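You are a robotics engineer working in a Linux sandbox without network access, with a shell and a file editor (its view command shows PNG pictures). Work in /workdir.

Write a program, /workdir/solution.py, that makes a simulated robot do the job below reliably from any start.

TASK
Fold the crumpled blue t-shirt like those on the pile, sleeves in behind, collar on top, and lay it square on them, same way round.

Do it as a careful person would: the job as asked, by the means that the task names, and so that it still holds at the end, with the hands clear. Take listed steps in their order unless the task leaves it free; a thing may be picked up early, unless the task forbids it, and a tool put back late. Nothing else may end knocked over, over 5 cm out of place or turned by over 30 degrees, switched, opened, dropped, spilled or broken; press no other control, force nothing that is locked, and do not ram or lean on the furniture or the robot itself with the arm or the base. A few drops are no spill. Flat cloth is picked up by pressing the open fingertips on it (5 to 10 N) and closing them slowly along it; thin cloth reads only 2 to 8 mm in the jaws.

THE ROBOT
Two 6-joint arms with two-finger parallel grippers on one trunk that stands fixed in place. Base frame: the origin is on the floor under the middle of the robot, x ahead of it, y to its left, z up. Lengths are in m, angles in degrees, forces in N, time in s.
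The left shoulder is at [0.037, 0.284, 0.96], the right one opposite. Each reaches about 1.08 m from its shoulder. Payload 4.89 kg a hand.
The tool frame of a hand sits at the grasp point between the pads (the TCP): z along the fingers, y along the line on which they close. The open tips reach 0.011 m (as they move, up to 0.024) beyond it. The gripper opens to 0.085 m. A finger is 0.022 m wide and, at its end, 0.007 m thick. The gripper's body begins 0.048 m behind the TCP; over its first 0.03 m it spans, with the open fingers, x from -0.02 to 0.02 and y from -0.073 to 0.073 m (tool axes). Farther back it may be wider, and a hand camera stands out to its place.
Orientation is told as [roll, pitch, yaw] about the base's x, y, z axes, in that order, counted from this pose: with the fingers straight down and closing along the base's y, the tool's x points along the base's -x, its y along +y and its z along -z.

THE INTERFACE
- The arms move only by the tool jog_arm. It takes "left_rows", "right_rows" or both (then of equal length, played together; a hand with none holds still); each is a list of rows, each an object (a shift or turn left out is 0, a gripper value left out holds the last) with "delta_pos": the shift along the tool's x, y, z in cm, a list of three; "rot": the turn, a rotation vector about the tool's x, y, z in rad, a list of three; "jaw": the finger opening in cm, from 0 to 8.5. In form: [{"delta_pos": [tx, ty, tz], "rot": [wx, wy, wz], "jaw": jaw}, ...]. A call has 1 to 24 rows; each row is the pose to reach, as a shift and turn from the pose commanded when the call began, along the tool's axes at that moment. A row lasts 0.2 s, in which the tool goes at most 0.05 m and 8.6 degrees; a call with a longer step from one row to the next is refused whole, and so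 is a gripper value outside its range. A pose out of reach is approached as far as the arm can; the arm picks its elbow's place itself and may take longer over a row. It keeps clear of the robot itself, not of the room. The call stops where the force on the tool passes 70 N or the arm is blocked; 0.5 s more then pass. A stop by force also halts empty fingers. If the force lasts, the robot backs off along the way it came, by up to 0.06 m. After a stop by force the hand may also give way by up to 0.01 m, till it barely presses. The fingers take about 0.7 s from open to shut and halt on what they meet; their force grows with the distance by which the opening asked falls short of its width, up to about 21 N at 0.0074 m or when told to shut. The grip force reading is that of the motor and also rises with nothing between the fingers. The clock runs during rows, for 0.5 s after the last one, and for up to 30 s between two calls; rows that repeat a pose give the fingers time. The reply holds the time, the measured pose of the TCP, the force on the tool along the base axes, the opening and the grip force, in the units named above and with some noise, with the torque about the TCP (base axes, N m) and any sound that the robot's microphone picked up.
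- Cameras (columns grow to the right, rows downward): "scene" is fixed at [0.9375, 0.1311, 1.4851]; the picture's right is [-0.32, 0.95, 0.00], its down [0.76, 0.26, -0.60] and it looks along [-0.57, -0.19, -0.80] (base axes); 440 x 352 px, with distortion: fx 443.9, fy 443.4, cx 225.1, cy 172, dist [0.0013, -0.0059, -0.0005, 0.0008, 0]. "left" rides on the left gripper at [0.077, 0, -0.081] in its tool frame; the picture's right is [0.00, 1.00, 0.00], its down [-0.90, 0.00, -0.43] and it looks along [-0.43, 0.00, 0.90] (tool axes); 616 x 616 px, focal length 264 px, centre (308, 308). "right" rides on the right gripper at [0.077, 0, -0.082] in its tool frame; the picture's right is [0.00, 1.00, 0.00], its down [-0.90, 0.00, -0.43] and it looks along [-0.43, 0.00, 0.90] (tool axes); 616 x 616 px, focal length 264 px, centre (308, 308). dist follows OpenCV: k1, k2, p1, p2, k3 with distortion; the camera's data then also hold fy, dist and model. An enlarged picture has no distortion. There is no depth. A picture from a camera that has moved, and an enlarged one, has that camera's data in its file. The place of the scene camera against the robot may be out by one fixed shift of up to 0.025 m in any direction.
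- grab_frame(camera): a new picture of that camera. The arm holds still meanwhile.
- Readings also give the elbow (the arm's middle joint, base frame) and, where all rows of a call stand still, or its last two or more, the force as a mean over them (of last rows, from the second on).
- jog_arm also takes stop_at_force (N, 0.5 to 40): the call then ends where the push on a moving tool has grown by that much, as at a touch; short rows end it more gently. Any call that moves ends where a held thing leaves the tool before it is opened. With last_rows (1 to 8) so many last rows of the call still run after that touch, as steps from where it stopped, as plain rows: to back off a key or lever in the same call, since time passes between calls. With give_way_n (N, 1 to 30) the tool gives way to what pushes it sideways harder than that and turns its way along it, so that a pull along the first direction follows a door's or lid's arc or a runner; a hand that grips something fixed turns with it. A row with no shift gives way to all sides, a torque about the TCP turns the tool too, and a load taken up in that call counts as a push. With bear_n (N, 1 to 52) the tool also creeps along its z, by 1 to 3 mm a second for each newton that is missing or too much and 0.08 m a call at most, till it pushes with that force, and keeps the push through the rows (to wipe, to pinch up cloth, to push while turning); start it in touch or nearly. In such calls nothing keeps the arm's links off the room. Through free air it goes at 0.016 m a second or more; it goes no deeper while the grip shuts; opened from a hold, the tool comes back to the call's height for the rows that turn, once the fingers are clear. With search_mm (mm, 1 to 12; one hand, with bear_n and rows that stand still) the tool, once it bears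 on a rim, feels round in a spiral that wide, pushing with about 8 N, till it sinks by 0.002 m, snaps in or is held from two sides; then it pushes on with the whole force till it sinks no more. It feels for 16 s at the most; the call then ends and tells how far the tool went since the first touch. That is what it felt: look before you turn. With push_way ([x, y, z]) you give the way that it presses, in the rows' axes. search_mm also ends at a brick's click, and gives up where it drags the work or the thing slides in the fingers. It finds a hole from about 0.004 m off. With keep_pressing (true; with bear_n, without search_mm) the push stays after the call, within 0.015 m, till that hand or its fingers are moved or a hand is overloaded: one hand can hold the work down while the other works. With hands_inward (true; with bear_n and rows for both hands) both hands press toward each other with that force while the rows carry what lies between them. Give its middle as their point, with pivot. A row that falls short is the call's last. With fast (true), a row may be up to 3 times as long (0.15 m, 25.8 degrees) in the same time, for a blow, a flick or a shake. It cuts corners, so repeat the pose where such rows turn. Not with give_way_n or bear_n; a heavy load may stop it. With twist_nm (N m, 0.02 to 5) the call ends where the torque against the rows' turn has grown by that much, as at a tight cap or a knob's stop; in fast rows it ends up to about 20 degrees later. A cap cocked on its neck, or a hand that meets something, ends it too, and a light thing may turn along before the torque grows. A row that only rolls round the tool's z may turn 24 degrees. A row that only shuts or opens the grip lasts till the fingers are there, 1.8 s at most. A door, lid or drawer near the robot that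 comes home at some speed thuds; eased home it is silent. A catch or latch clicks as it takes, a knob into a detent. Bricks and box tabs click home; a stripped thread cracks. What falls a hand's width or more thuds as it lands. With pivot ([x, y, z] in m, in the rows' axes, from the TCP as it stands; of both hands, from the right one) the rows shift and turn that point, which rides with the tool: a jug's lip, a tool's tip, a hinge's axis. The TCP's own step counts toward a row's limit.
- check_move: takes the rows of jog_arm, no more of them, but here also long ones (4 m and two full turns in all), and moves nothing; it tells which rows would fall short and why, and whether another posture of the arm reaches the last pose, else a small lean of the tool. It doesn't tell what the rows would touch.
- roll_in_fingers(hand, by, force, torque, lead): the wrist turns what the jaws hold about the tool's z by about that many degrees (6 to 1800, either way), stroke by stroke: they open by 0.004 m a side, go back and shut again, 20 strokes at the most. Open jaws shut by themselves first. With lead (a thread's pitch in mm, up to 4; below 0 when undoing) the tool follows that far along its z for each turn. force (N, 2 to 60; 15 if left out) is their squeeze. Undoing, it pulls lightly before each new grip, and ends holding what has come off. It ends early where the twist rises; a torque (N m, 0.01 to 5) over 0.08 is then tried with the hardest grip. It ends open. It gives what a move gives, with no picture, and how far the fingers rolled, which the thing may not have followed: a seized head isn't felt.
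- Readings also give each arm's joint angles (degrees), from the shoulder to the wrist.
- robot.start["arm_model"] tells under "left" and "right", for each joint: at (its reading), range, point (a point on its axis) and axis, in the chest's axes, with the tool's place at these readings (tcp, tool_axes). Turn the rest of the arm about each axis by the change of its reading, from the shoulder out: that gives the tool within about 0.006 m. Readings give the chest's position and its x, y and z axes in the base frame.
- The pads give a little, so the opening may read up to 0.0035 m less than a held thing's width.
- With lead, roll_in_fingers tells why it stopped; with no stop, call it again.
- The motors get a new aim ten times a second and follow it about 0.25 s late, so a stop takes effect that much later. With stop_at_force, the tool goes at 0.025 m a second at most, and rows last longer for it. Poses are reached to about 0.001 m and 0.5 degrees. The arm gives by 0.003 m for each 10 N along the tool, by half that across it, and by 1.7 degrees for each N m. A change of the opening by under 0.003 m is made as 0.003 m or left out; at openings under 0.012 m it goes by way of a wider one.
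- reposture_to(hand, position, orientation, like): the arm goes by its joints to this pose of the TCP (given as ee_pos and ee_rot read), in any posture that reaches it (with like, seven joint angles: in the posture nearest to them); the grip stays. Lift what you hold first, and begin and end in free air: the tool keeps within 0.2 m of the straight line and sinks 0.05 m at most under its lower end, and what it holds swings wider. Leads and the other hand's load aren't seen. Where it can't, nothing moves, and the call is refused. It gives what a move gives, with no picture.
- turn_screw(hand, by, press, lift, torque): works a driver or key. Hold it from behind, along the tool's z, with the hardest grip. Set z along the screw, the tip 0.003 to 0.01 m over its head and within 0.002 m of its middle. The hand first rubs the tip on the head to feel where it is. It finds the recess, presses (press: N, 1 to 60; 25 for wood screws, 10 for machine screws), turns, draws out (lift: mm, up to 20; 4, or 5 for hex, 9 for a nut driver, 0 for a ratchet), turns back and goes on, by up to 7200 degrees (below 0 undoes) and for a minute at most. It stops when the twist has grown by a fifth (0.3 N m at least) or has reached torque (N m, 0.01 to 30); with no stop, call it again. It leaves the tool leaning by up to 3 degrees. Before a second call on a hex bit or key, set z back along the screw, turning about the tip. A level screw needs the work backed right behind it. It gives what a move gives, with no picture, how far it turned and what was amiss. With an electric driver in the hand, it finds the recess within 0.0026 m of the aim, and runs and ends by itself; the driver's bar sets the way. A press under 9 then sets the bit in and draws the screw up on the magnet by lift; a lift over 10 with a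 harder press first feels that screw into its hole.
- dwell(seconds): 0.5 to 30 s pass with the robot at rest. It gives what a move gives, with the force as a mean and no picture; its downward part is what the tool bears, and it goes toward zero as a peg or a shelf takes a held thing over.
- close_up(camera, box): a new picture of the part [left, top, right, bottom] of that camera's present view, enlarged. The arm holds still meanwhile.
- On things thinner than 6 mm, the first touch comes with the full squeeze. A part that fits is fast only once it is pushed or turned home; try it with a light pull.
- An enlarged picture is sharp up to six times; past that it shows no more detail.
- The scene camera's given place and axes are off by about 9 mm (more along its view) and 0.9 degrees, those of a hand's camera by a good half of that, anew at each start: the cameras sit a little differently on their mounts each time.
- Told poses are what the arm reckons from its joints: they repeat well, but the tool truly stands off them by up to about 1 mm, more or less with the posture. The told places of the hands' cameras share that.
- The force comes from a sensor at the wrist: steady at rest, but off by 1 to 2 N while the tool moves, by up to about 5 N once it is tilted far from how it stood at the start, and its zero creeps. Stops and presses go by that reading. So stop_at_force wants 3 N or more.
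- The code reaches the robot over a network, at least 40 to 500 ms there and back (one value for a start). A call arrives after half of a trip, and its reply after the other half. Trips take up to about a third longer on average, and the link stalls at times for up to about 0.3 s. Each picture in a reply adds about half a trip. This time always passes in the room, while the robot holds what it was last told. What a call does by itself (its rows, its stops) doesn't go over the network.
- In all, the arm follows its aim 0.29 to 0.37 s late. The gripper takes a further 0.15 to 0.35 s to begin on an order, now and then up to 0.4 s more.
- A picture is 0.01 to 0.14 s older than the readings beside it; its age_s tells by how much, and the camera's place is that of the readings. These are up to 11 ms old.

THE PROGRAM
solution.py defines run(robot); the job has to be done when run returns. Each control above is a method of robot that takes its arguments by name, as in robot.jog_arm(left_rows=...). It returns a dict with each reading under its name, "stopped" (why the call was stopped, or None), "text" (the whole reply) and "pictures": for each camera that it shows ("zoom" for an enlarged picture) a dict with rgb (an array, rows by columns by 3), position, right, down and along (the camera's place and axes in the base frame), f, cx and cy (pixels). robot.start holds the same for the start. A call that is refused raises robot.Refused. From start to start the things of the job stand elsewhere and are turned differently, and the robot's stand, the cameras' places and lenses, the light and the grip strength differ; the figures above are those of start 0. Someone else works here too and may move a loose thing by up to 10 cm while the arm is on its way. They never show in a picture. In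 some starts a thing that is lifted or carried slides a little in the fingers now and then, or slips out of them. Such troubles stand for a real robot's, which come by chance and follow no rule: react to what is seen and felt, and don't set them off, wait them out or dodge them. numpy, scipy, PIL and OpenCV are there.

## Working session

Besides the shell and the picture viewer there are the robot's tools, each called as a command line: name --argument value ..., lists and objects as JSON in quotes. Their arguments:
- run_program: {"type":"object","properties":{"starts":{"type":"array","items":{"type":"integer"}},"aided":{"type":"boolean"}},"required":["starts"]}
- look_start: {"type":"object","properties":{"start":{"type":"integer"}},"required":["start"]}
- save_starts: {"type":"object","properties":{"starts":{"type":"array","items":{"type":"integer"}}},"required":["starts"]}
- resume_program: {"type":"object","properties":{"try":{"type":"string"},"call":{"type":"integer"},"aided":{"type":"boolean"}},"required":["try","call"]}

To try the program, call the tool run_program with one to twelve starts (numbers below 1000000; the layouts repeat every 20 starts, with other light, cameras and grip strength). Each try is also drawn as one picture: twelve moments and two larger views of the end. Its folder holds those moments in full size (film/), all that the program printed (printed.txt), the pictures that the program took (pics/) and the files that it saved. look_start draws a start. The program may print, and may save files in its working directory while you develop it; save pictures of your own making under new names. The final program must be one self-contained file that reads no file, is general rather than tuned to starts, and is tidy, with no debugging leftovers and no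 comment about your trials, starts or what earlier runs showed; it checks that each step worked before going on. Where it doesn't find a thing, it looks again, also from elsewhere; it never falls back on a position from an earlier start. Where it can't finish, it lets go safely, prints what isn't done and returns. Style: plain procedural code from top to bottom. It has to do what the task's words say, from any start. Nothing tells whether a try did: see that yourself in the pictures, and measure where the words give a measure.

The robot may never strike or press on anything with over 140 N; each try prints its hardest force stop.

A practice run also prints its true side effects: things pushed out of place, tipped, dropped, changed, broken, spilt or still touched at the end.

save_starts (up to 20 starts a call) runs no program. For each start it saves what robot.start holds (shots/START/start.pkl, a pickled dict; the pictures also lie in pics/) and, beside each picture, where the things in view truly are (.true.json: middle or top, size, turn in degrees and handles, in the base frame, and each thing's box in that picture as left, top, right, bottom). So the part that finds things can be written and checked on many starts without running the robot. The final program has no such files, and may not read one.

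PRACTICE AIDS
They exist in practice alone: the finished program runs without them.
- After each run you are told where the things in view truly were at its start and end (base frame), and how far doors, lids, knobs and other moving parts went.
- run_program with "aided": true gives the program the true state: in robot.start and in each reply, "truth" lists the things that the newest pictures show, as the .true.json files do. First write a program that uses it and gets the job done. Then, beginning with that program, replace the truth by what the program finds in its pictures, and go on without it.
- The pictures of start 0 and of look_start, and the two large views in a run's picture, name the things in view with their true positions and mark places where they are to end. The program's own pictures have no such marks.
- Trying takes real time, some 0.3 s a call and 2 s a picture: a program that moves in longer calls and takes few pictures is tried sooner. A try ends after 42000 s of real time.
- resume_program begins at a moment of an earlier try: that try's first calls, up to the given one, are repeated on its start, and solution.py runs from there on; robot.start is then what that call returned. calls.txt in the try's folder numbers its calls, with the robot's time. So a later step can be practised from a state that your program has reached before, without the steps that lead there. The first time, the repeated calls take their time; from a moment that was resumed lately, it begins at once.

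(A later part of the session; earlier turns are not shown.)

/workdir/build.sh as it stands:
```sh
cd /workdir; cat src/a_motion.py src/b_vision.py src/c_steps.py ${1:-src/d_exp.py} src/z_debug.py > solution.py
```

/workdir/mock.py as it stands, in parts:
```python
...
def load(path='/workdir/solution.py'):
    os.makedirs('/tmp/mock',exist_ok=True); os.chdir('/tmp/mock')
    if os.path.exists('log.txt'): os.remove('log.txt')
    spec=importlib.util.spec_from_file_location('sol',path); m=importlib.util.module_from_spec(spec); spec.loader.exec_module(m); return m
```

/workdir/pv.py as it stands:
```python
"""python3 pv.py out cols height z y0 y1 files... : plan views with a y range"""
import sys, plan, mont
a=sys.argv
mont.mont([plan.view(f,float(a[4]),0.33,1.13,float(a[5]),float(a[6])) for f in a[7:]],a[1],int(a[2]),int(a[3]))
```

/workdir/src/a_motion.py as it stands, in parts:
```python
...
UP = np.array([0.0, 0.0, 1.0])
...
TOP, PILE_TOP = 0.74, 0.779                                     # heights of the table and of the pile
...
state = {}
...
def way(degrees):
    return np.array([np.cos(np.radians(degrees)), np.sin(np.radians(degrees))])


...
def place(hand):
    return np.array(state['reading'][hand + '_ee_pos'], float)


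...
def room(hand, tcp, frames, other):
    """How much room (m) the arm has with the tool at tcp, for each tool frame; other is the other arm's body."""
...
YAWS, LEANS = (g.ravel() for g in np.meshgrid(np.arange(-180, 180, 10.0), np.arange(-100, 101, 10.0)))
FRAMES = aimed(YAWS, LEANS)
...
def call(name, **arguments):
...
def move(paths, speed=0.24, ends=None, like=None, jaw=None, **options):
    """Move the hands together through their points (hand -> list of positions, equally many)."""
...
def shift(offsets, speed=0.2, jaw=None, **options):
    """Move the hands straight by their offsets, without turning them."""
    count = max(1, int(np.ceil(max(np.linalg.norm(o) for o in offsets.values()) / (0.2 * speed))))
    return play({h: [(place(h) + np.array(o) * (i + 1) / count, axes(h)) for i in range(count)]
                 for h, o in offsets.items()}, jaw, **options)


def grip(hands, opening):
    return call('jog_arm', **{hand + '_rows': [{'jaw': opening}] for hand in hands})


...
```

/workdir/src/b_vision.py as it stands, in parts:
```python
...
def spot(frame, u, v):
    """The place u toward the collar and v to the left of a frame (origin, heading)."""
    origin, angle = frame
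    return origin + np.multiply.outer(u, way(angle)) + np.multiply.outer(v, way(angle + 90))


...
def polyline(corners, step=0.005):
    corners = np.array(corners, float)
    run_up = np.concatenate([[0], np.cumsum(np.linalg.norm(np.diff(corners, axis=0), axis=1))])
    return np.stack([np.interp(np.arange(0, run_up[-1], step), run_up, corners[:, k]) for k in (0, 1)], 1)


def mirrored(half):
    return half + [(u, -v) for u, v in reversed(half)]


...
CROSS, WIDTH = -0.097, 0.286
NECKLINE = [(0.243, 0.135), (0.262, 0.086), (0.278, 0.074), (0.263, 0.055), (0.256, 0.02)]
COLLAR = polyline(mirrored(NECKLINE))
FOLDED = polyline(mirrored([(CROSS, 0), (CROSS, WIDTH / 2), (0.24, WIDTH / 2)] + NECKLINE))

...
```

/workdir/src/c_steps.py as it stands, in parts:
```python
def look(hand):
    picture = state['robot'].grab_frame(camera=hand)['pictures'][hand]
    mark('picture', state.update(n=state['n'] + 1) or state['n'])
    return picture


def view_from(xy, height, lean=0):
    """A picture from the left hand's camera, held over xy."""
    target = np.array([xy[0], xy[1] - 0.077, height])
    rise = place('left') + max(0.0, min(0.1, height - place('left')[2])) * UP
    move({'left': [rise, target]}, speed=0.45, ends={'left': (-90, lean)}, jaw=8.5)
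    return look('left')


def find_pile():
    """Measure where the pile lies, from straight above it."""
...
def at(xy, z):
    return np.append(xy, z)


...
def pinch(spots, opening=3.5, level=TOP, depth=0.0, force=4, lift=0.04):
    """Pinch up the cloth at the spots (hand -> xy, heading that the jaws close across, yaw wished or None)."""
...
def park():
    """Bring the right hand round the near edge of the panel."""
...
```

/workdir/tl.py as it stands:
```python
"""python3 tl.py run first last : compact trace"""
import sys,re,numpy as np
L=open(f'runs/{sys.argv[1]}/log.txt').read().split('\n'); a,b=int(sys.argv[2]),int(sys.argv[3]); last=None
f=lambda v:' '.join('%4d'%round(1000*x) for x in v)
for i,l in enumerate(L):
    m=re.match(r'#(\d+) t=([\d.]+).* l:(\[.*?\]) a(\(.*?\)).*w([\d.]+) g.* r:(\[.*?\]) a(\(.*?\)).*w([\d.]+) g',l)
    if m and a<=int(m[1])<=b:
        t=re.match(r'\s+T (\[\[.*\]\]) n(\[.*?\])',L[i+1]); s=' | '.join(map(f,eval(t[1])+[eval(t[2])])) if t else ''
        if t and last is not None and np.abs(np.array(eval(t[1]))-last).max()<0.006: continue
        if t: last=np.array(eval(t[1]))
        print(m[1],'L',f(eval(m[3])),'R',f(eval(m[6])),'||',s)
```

View /workdir/v/a.jpg

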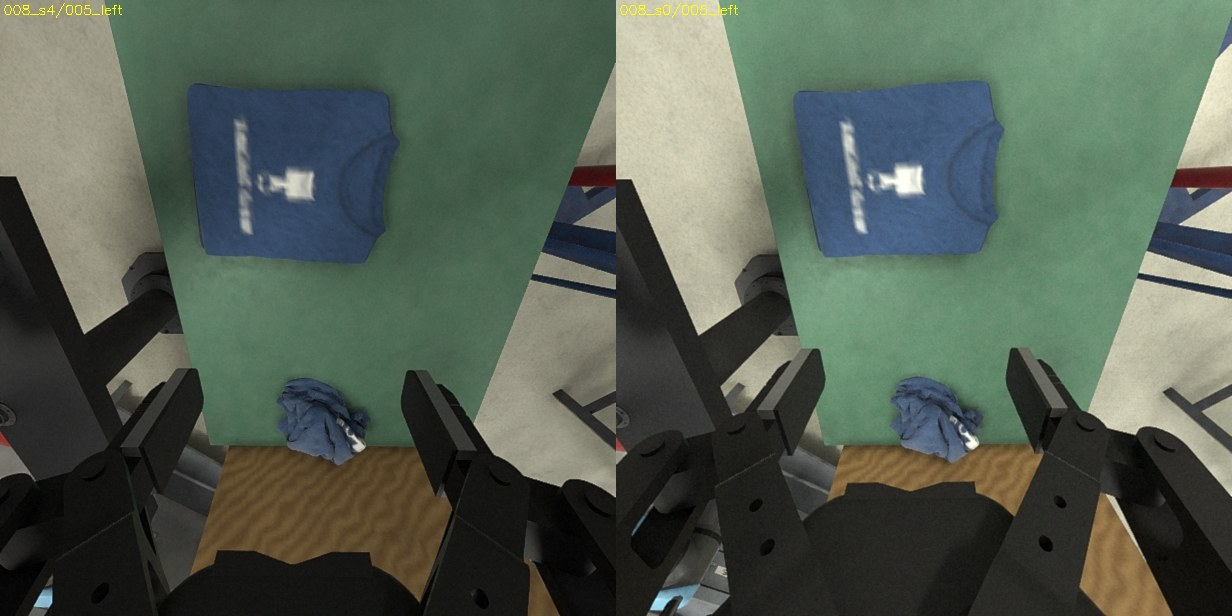

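```bash
cd /workdir && python3 - <<'EOF'
s=open('src/b_vision.py').read()
s=s.replace("FOLDED = polyline(mirrored([(CROSS, 0), (CROSS, WIDTH / 2), (0.24, WIDTH / 2)] + NECKLINE))",
"FOLDED = polyline(mirrored([(-0.085, 0), (-0.085, 0.134), (0.228, 0.139)] + [(u - 0.011, v) for u, v in NECKLINE]))")
open('src/b_vision.py','w').write(s)
EOF
cat > src/e_push.py <<'EOF'


def piles():
    return [(t['centre'], t['yaw'], t['tilt']) for t in state['reading'].get('truth', []) if 'yaw' in t]


def run(robot):
    state.update(robot=robot, reading=robot.start, n=0)
    xs = [0.5912, 0.5376, 0.5919, 0.6207, 0.5693, 0.5316, 0.6429, 0.533, 0.5365, 0.5884, 0.5279, 0.5452]
    v = int(np.argmin(np.abs(np.array(xs) - place('left')[0])))
    park()
    find_pile()
    pile = state['pile']
    del state['pile_box']
    call('dwell', seconds=0.5)
    print(v, piles())
    inward = at(way(pile[1] - 90), 0)
    if v % 4 in (0, 1):
        xy = spot(pile, 0.089, 0.143 + 0.03)
        aim = (pile[1] - 90, 0)
        tip = 0.012 if v % 4 == 0 else 0.024
        move({'left': [at(xy, 0.9), at(xy, TOP + tip + 0.005)]}, ends={'left': aim}, jaw=8.5 if v % 4 == 0 else 0)
        for k in range(3):
            r = shift({'left': 0.04 * inward}, speed=0.05, stop_at_force=15)
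            print(r['left_ee_pos'], r['left_force'], r['stopped'])
            if r['stopped']:
                break
        shift({'left': -0.02 * inward})
    elif v % 4 == 2:
        xy = spot(pile, 0.089, 0)
        move({'left': [at(xy, 0.9), at(xy, PILE_TOP + 0.025)]}, ends={'left': (pile[1] - 90, 0)}, jaw=8.5)
        r = shift({'left': -0.03 * UP}, speed=0.02, stop_at_force=8)
        print(r['left_ee_pos'], r['left_force'], r['stopped'])
        r = shift({'left': 0.06 * inward}, speed=0.03, stop_at_force=20)
        print(r['left_ee_pos'], r['left_force'], r['stopped'])
    else:
        try:
            pinch({'left': (spot(pile, 0.089, 0), pile[1], 0)}, level=PILE_TOP, force=7, lift=0.02)
        except Failed as e:
            print(e)
        print(state['reading']['left_gripper_width'], state['reading']['left_force'])
        look('scene')
        grip(['left'], 4)
    shift({'left': 0.1 * UP})
    view_from(spot(pile, 0.09, 0), 1.22)
    call('dwell', seconds=0.5)
    print(piles())
EOF
sh build.sh src/e_push.py && python3 -W ignore t1.py 1 0 1 2 3 2>&1 | tail -40
```

```text
1 t=2 3 r[ 0.32 -0.23  1.06](0,0) BAD {'right panel': (0.008, 0)}
2 t=3 3 r[ 0.28 -0.2   1.1 ](20,0) 
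3 t=5 7 l[0.72 0.47 1.22](-90,0) 
0 []
6 t=10 12 l[0.7  0.7  0.76](-85,0) 
7 t=12 4 l[0.7  0.66 0.76](-85,0) 
[0.7002, 0.6586, 0.757] [0, 0, 0] as much as was asked
8 t=14 1 l[0.7  0.68 0.76](-85,0) 
9 t=16 3 l[0.7  0.68 0.86](-85,0) 
10 t=18 5 l[0.71 0.45 1.22](-90,0) 
[]
case 0 think 0 t 19
== picture 4
== pile [(([0.623, 0.519]), (4.8), (0.0087))]
== picture 11

1 []
[0.713, 0.697, 0.769] [0, 0, 0] as much as was asked
[]
case 1 think 0 t 22
2 []
[0.712, 0.5414, 0.774] [0, 0, 0] as much as was asked
[0.713, 0.4815, 0.774] [0, 0, 0] as much as was asked
[]
case 2 think 0 t 22
3 []
0.003 [0, 0, 0]
[]
case 3 think 0 t 24
```

run_program --starts '[0,1,2,3]' --aided true

```text
start 0: the program ran to its end; ended at 29 s after 14 calls; force stops 0; side effects: clean tees was pushed out of place; picture: runs/009_start0/film.png
truly, at the start (base frame, m): blue work t-shirt middle [0.759, -0.069, 0.779], its own corners (two of the hem, then the upper outer ends) [[0.64, -0.013, 0.742], [0.715, -0.046, 0.742], [0.74, -0.135, 0.741], [0.692, 0.059, 0.741]], the middle of its top edge [0.879, -0.091, 0.742], 14% lying open
truly, at the end (base frame, m): blue work t-shirt middle [0.759, -0.069, 0.779], its own corners (two of the hem, then the upper outer ends) [[0.64, -0.013, 0.742], [0.715, -0.046, 0.742], [0.74, -0.135, 0.741], [0.692, 0.059, 0.741]], the middle of its top edge [0.879, -0.091, 0.742], 14% lying open
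0 []
[0.6791, 0.69, 0.7578] [-0.3, 2.0, -0.5] None
[0.6812, 0.6502, 0.758] [-0.9, 2.7, 0.1] None
[0.682, 0.6101, 0.7579] [0.1, 2.5, 0.1] None
[]

start 1: the program ran to its end; ended at 25 s after 15 calls; force stops 0; side effects: clean tees was pushed out of place; picture: runs/009_start1/film.png
truly, at the start (base frame, m): blue work t-shirt middle [0.759, -0.07, 0.779], its own corners (two of the hem, then the upper outer ends) [[0.64, -0.013, 0.742], [0.715, -0.046, 0.742], [0.74, -0.136, 0.741], [0.692, 0.059, 0.741]], the middle of its top edge [0.879, -0.091, 0.742], 14% lying open
truly, at the end (base frame, m): blue work t-shirt middle [0.759, -0.07, 0.779], its own corners (two of the hem, then the upper outer ends) [[0.64, -0.013, 0.742], [0.715, -0.046, 0.742], [0.74, -0.136, 0.741], [0.692, 0.059, 0.741]], the middle of its top edge [0.879, -0.091, 0.742], 14% lying open
1 []
[0.6755, 0.7186, 0.7676] [-0.2, 1.3, -0.2] None
[0.6829, 0.6792, 0.7676] [-0.1, 0.6, -0.3] None
[0.6903, 0.6396, 0.7673] [-0.5, 0.7, -0.1] None
[]

start 2: the program ran to its end; ended at 23 s after 13 calls; force stops 0; side effects: none; picture: runs/009_start2/film.png
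truly, at the start (base frame, m): blue work t-shirt middle [0.759, -0.069, 0.779], its own corners (two of the hem, then the upper outer ends) [[0.64, -0.013, 0.742], [0.715, -0.046, 0.742], [0.74, -0.135, 0.741], [0.692, 0.059, 0.741]], the middle of its top edge [0.879, -0.091, 0.742], 14% lying open
truly, at the end (base frame, m): blue work t-shirt middle [0.759, -0.069, 0.779], its own corners (two of the hem, then the upper outer ends) [[0.64, -0.013, 0.742], [0.715, -0.046, 0.742], [0.74, -0.135, 0.741], [0.692, 0.059, 0.741]], the middle of its top edge [0.879, -0.091, 0.742], 14% lying open
2 []
[0.6983, 0.5889, 0.7899] [0.3, 0.7, -0.3] stopped in row 6 (left hand): the force on the tool changed by as much as was asked; the commanded pose now lies on the row's line, as far along as the tool got
[0.6962, 0.5284, 0.7904] [-0.2, 0.2, -0.2] None
[]

start 3: the program ran to its end; ended at 22 s after 15 calls; force stops 0; side effects: none; picture: runs/009_start3/film.png
truly, at the start (base frame, m): blue work t-shirt middle [0.759, -0.07, 0.779], its own corners (two of the hem, then the upper outer ends) [[0.64, -0.013, 0.742], [0.715, -0.046, 0.742], [0.74, -0.136, 0.741], [0.692, 0.059, 0.741]], the middle of its top edge [0.879, -0.091, 0.742], 14% lying open
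truly, at the end (base frame, m): blue work t-shirt middle [0.759, -0.07, 0.779], its own corners (two of the hem, then the upper outer ends) [[0.64, -0.013, 0.742], [0.715, -0.046, 0.742], [0.74, -0.136, 0.741], [0.692, 0.059, 0.741]], the middle of its top edge [0.879, -0.091, 0.742], 14% lying open
3 []
the cloth slipped out of the fingers
0.0 [-0.1, 0.6, -0.2]
[]
```

```bash
cd /workdir && for s in 0 1 2 3; do grep -E "pinch|pile" runs/009_start$s/log.txt; ls runs/009_start$s/pics | grep png | tr '\n' ' '; echo; done; python3 pv.py v/a.jpg 4 420 0.779 0.2 0.9 $(for s in 0 1 2 3; do ls runs/009_start$s/pics/*_left.png | sed -n 2p; done) $(for s in 0 1 2 3; do ls runs/009_start$s/pics/*_left.png | tail -1; done); tail -12 runs/009_start3/log.txt | cut -c1-150; cat runs/009_start0/pics/*left*.true.json 2>/dev/null | head -5
```

```text
== pile [(([0.595, 0.552]), (1.8), (0.0039))]
000_left.png 000_right.png 000_scene.png 005_left.png 017_left.png 
== pile [(([0.61 , 0.573]), (10.6), (0.0038))]
000_left.png 000_right.png 000_scene.png 006_left.png 017_left.png 
== pile [(([0.607, 0.592]), (-2.0), (0.0034))]
000_left.png 000_right.png 000_scene.png 006_left.png 015_left.png 
== pile [(([0.601, 0.567]), (2.2), (0.0033))]
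== pinch left [0.69 0.57] ((0.0), (0.0)) z -0.0006
000_left.png 000_right.png 000_scene.png 005_left.png 012_scene.png 017_left.png 
     T [[0.64, -0.013, 0.742], [0.715, -0.046, 0.742], [0.74, -0.136, 0.741], [0.692, 0.059, 0.741]] n[0.879, -0.091, 0.742] open 0.14
  !! stopped: stopped in row 1 (left hand): the held thing left the tool; the commanded pose is now the measured one
== picture 10
#11 t=16.5 w=18 l:[0.6895, 0.5706, 0.8219] a(-0,0) F[-0.1, 0.1, 0.0] w40.2 g0.2 r:[0.28, -0.1992, 1.1006] a(20,-0) F[-0.5, -0.3, -0.2] w85.0 g0.1 
     T [[0.64, -0.013, 0.742], [0.715, -0.046, 0.742], [0.74, -0.136, 0.741], [0.692, 0.059, 0.741]] n[0.879, -0.091, 0.742] open 0.14
#12 t=17.9 w=19 l:[0.6892, 0.5706, 0.9214] a(0,0) F[-0.1, 0.0, -0.1] w40.2 g0.0 r:[0.2801, -0.1991, 1.1006] a(20,-0) F[0.1, -0.2, -0.5] w85.0 g0.0 
     T [[0.64, -0.013, 0.742], [0.715, -0.046, 0.742], [0.74, -0.136, 0.741], [0.692, 0.059, 0.741]] n[0.879, -0.091, 0.742] open 0.14
#13 t=20.1 w=21 l:[0.691, 0.4931, 1.2201] a(-90,-0) F[0.1, 0.5, 0.1] w85.0 g0.1 r:[0.2801, -0.199, 1.1006] a(20,-0) F[-0.4, 0.1, 0.2] w85.0 g0.0 
     T [[0.64, -0.013, 0.742], [0.715, -0.046, 0.742], [0.74, -0.136, 0.741], [0.692, 0.059, 0.741]] n[0.879, -0.091, 0.742] open 0.14
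== picture 14
#15 t=21.6 w=23 l:[0.691, 0.4931, 1.2201] a(-90,0) F[-0.2, 0.4, 0.1] w85.0 g0.0 r:[0.28, -0.1992, 1.1006] a(20,-0) F[-0.6, 0.3, -0.3] w85.0 g0.0 
     T [[0.64, -0.013, 0.742], [0.715, -0.046, 0.742], [0.74, -0.136, 0.741], [0.692, 0.059, 0.741]] n[0.879, -0.091, 0.742] open 0.14
```

View /workdir/v/a.jpg

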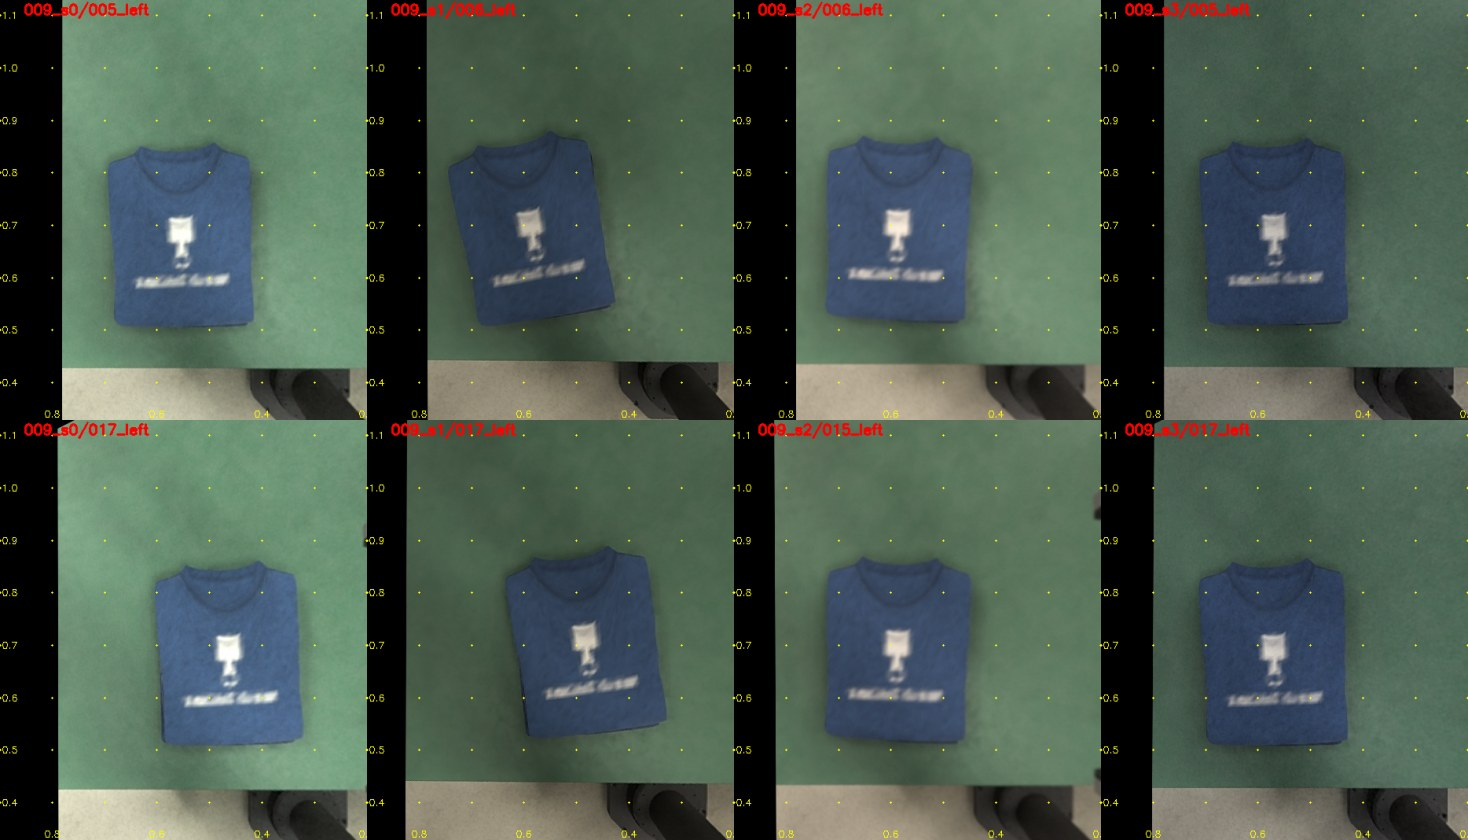

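```bash
cd /workdir && python3 pv.py v/a.jpg 3 560 0.746 -0.24 0.45 $(for s in 3 4 5 6 11; do ls runs/008_start$s/pics/*_left.png | sed -n 4p; done) $(ls runs/008_start4/pics/*_left.png | sed -n 5p); python3 tl.py 008_start4 8 36
```

```text
8 L  706   65  766 R  279 -200 1100 ||  640  -13  742 |  715  -46  742 |  740 -135  741 |  693   57  741 |  879  -91  742
9 L  706   66  767 R  279 -200 1100 ||  640  -13  742 |  715  -46  742 |  740 -135  741 |  703   59  740 |  879  -91  742
10 L  705   66  806 R  279 -200 1100 ||  640  -13  742 |  715  -46  742 |  740 -135  741 |  706   64  770 |  879  -91  742
11 L  522  177 1560 R  300 -220 1120 ||  472  244 1035 |  550   29  805 |  640  150  889 |  523  157 1532 |  492  213 1218
12 L  948  351 1019 R  420  100 1102 ||  701  281  742 |  557   17  742 |  693  169  741 |  947  337  985 |  906  339  744
16 L  948  351 1019 R  553   32  768 ||  701  281  742 |  560   28  741 |  693  169  741 |  947  337  986 |  906  339  744
17 L  948  351 1019 R  554   32  806 ||  701  281  742 |  561   29  779 |  693  169  741 |  947  337  986 |  906  339  744
18 L  940  380 1199 R  390  137 1179 ||  606  267  797 |  398  146 1153 |  654  159  741 |  947  370 1165 |  886  350  843
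19 L  940  380 1200 R  227   67 1173 ||  547  227  885 |  236   75 1147 |  541  162  741 |  946  369 1167 |  819  329  866
20 L  939  470 1272 R  223  220 1250 ||  537  378  948 |  232  229 1224 |  520  319  795 |  950  457 1241 |  823  448  941
21 L  972  -92  850 R  215 -142  930 ||  521   61  746 |  211 -148  903 |  473  209  744 |  985 -105  822 |  811  110  742
22 L  973  -90  850 R  216 -141  931 ||  497   76  746 |  211 -148  904 |  466  219  742 |  907 -148  745 |  787   90  742
28 L  634  171  766 R  215 -141  931 ||  499   87  746 |  211 -148  904 |  464  220  741 |  907 -148  745 |  784   93  742
30 L  880  300 1150 R  399  100 1150 ||  597   76  765 |  407  108 1124 |  864  326  961 |  973  214  754 |  969  291 1001
31 L  879  299 1150 R  303   60 1150 ||  431   -6  754 |  311   68 1124 |  784  293  980 |  928  224  752 |  956  292  994
32 L  958  468 1311 R  367  339 1242 ||  496  375  808 |  374  349 1215 |  900  451 1142 | 1016  458  824 | 1026  495 1203
33 L  970 -110  780 R  353 -136  781 ||  404  251  738 |  350 -143  754 |  869   26  750 |  929  351  742 | 1044   -8  742
34 L  970 -110  779 R  353 -136  781 ||  404  240  738 |  398 -135  731 |  878   27  747 |  929  350  742 | 1046   -8  742
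```

View /workdir/v/a.jpg

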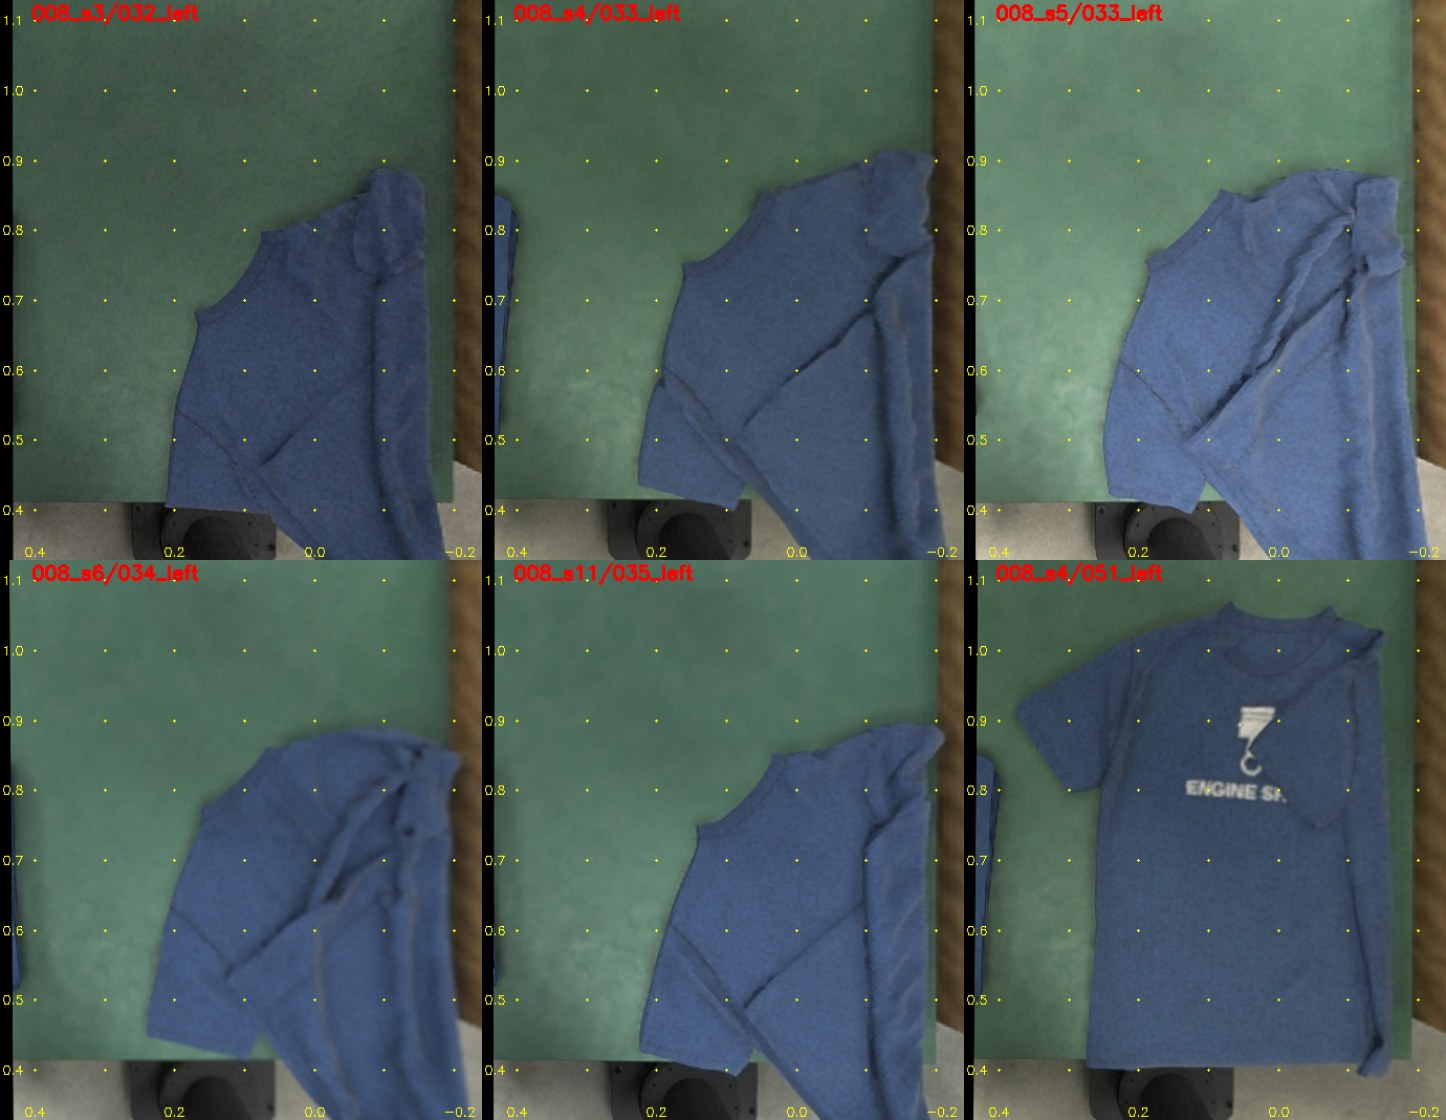

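```bash
cd /workdir && cat > t6.py <<'EOF'
import mock,numpy as np
m=mock.load(); far=np.full((23,3),9.)
xs=np.arange(0.42,0.90,0.04); ys=np.arange(-0.12,0.58,0.04)
print('pinch: least |lean| with room>=0.012'); print('      '+' '.join('%4.2f'%x for x in xs))
for y in ys[::-1]:
    row=[]
    for x in xs:
        tcp=np.array([x,y,0.745])-0.0235*m.FRAMES[:,:,2]
        r=m.room('right',np.array([x,y,0.77]),m.FRAMES,far); ok=(r>=0.012)&(abs(m.LEANS)<=60)
        row.append('%4d'%abs(m.LEANS[ok]).min() if ok.any() else '   .')
    print('%5.2f '%y+' '.join(row))
print('hold z=1.15: best room mm'); print('      '+' '.join('%4.2f'%x for x in xs[6:]))
for y in ys[::-1][6:15]:
    print('%5.2f '%y+' '.join('%4d'%(1000*m.room('right',np.array([x,y,1.15]),m.FRAMES,far).max()) for x in xs[6:]))
EOF
python3 -W ignore t6.py
```

```text
pinch: least |lean| with room>=0.012
      0.42 0.46 0.50 0.54 0.58 0.62 0.66 0.70 0.74 0.78 0.82 0.86
 0.56   40   50    .    .    .    .    .    .    .    .    .    .
 0.52   30   30   40   50    .    .    .    .    .    .    .    .
 0.48   20   20   30   30   40   50    .    .    .    .    .    .
 0.44   10   10   20   20   30   30   40    .    .    .    .    .
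 0.40    0    0   10   10   20   20   30   40    .    .    .    .
 0.36    0    0    0    0   10   20   20   30   40    .    .    .
 0.32    0    0    0    0    0   10   10   20   30   50    .    .
 0.28    0    0    0    0    0    0   10   20   30   40    .    .
 0.24    0    0    0    0    0    0   10   20   30   40    .    .
 0.20    0    0    0    0    0    0   10   20   30   50    .    .
 0.16    0    0    0    0    0    0   10   20   30   50    .    .
 0.12    0    0    0    0   10   10   20   20   30    .    .    .
 0.08    0    0    0   10   10   20   20   30   40    .    .    .
 0.04   10   10   10   10   20   30   30   40   50    .    .    .
 0.00   10   20   20   20   30   30   40   50    .    .    .    .
-0.04   10   20   30   30   40   40   50   60    .    .    .    .
-0.08   10   10   20   30   50   60   60    .    .    .    .    .
-0.12    0   10   20   30   50    .    .    .    .    .    .    .
hold z=1.15: best room mm
      0.66 0.70 0.74 0.78 0.82 0.86
 0.32   99   77   55   28   -2  -37
 0.28  108   86   64   41   15  -17
 0.24  113   93   70   49   24    1
 0.20  103   95   74   54   31   11
 0.16   97   82   72   54   33   13
 0.12   86   75   65   50   33   11
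 0.08   75   65   54   42   29    7
 0.04   65   53   41   25   17    0
 0.00   51   39   27   13    3   -5
```

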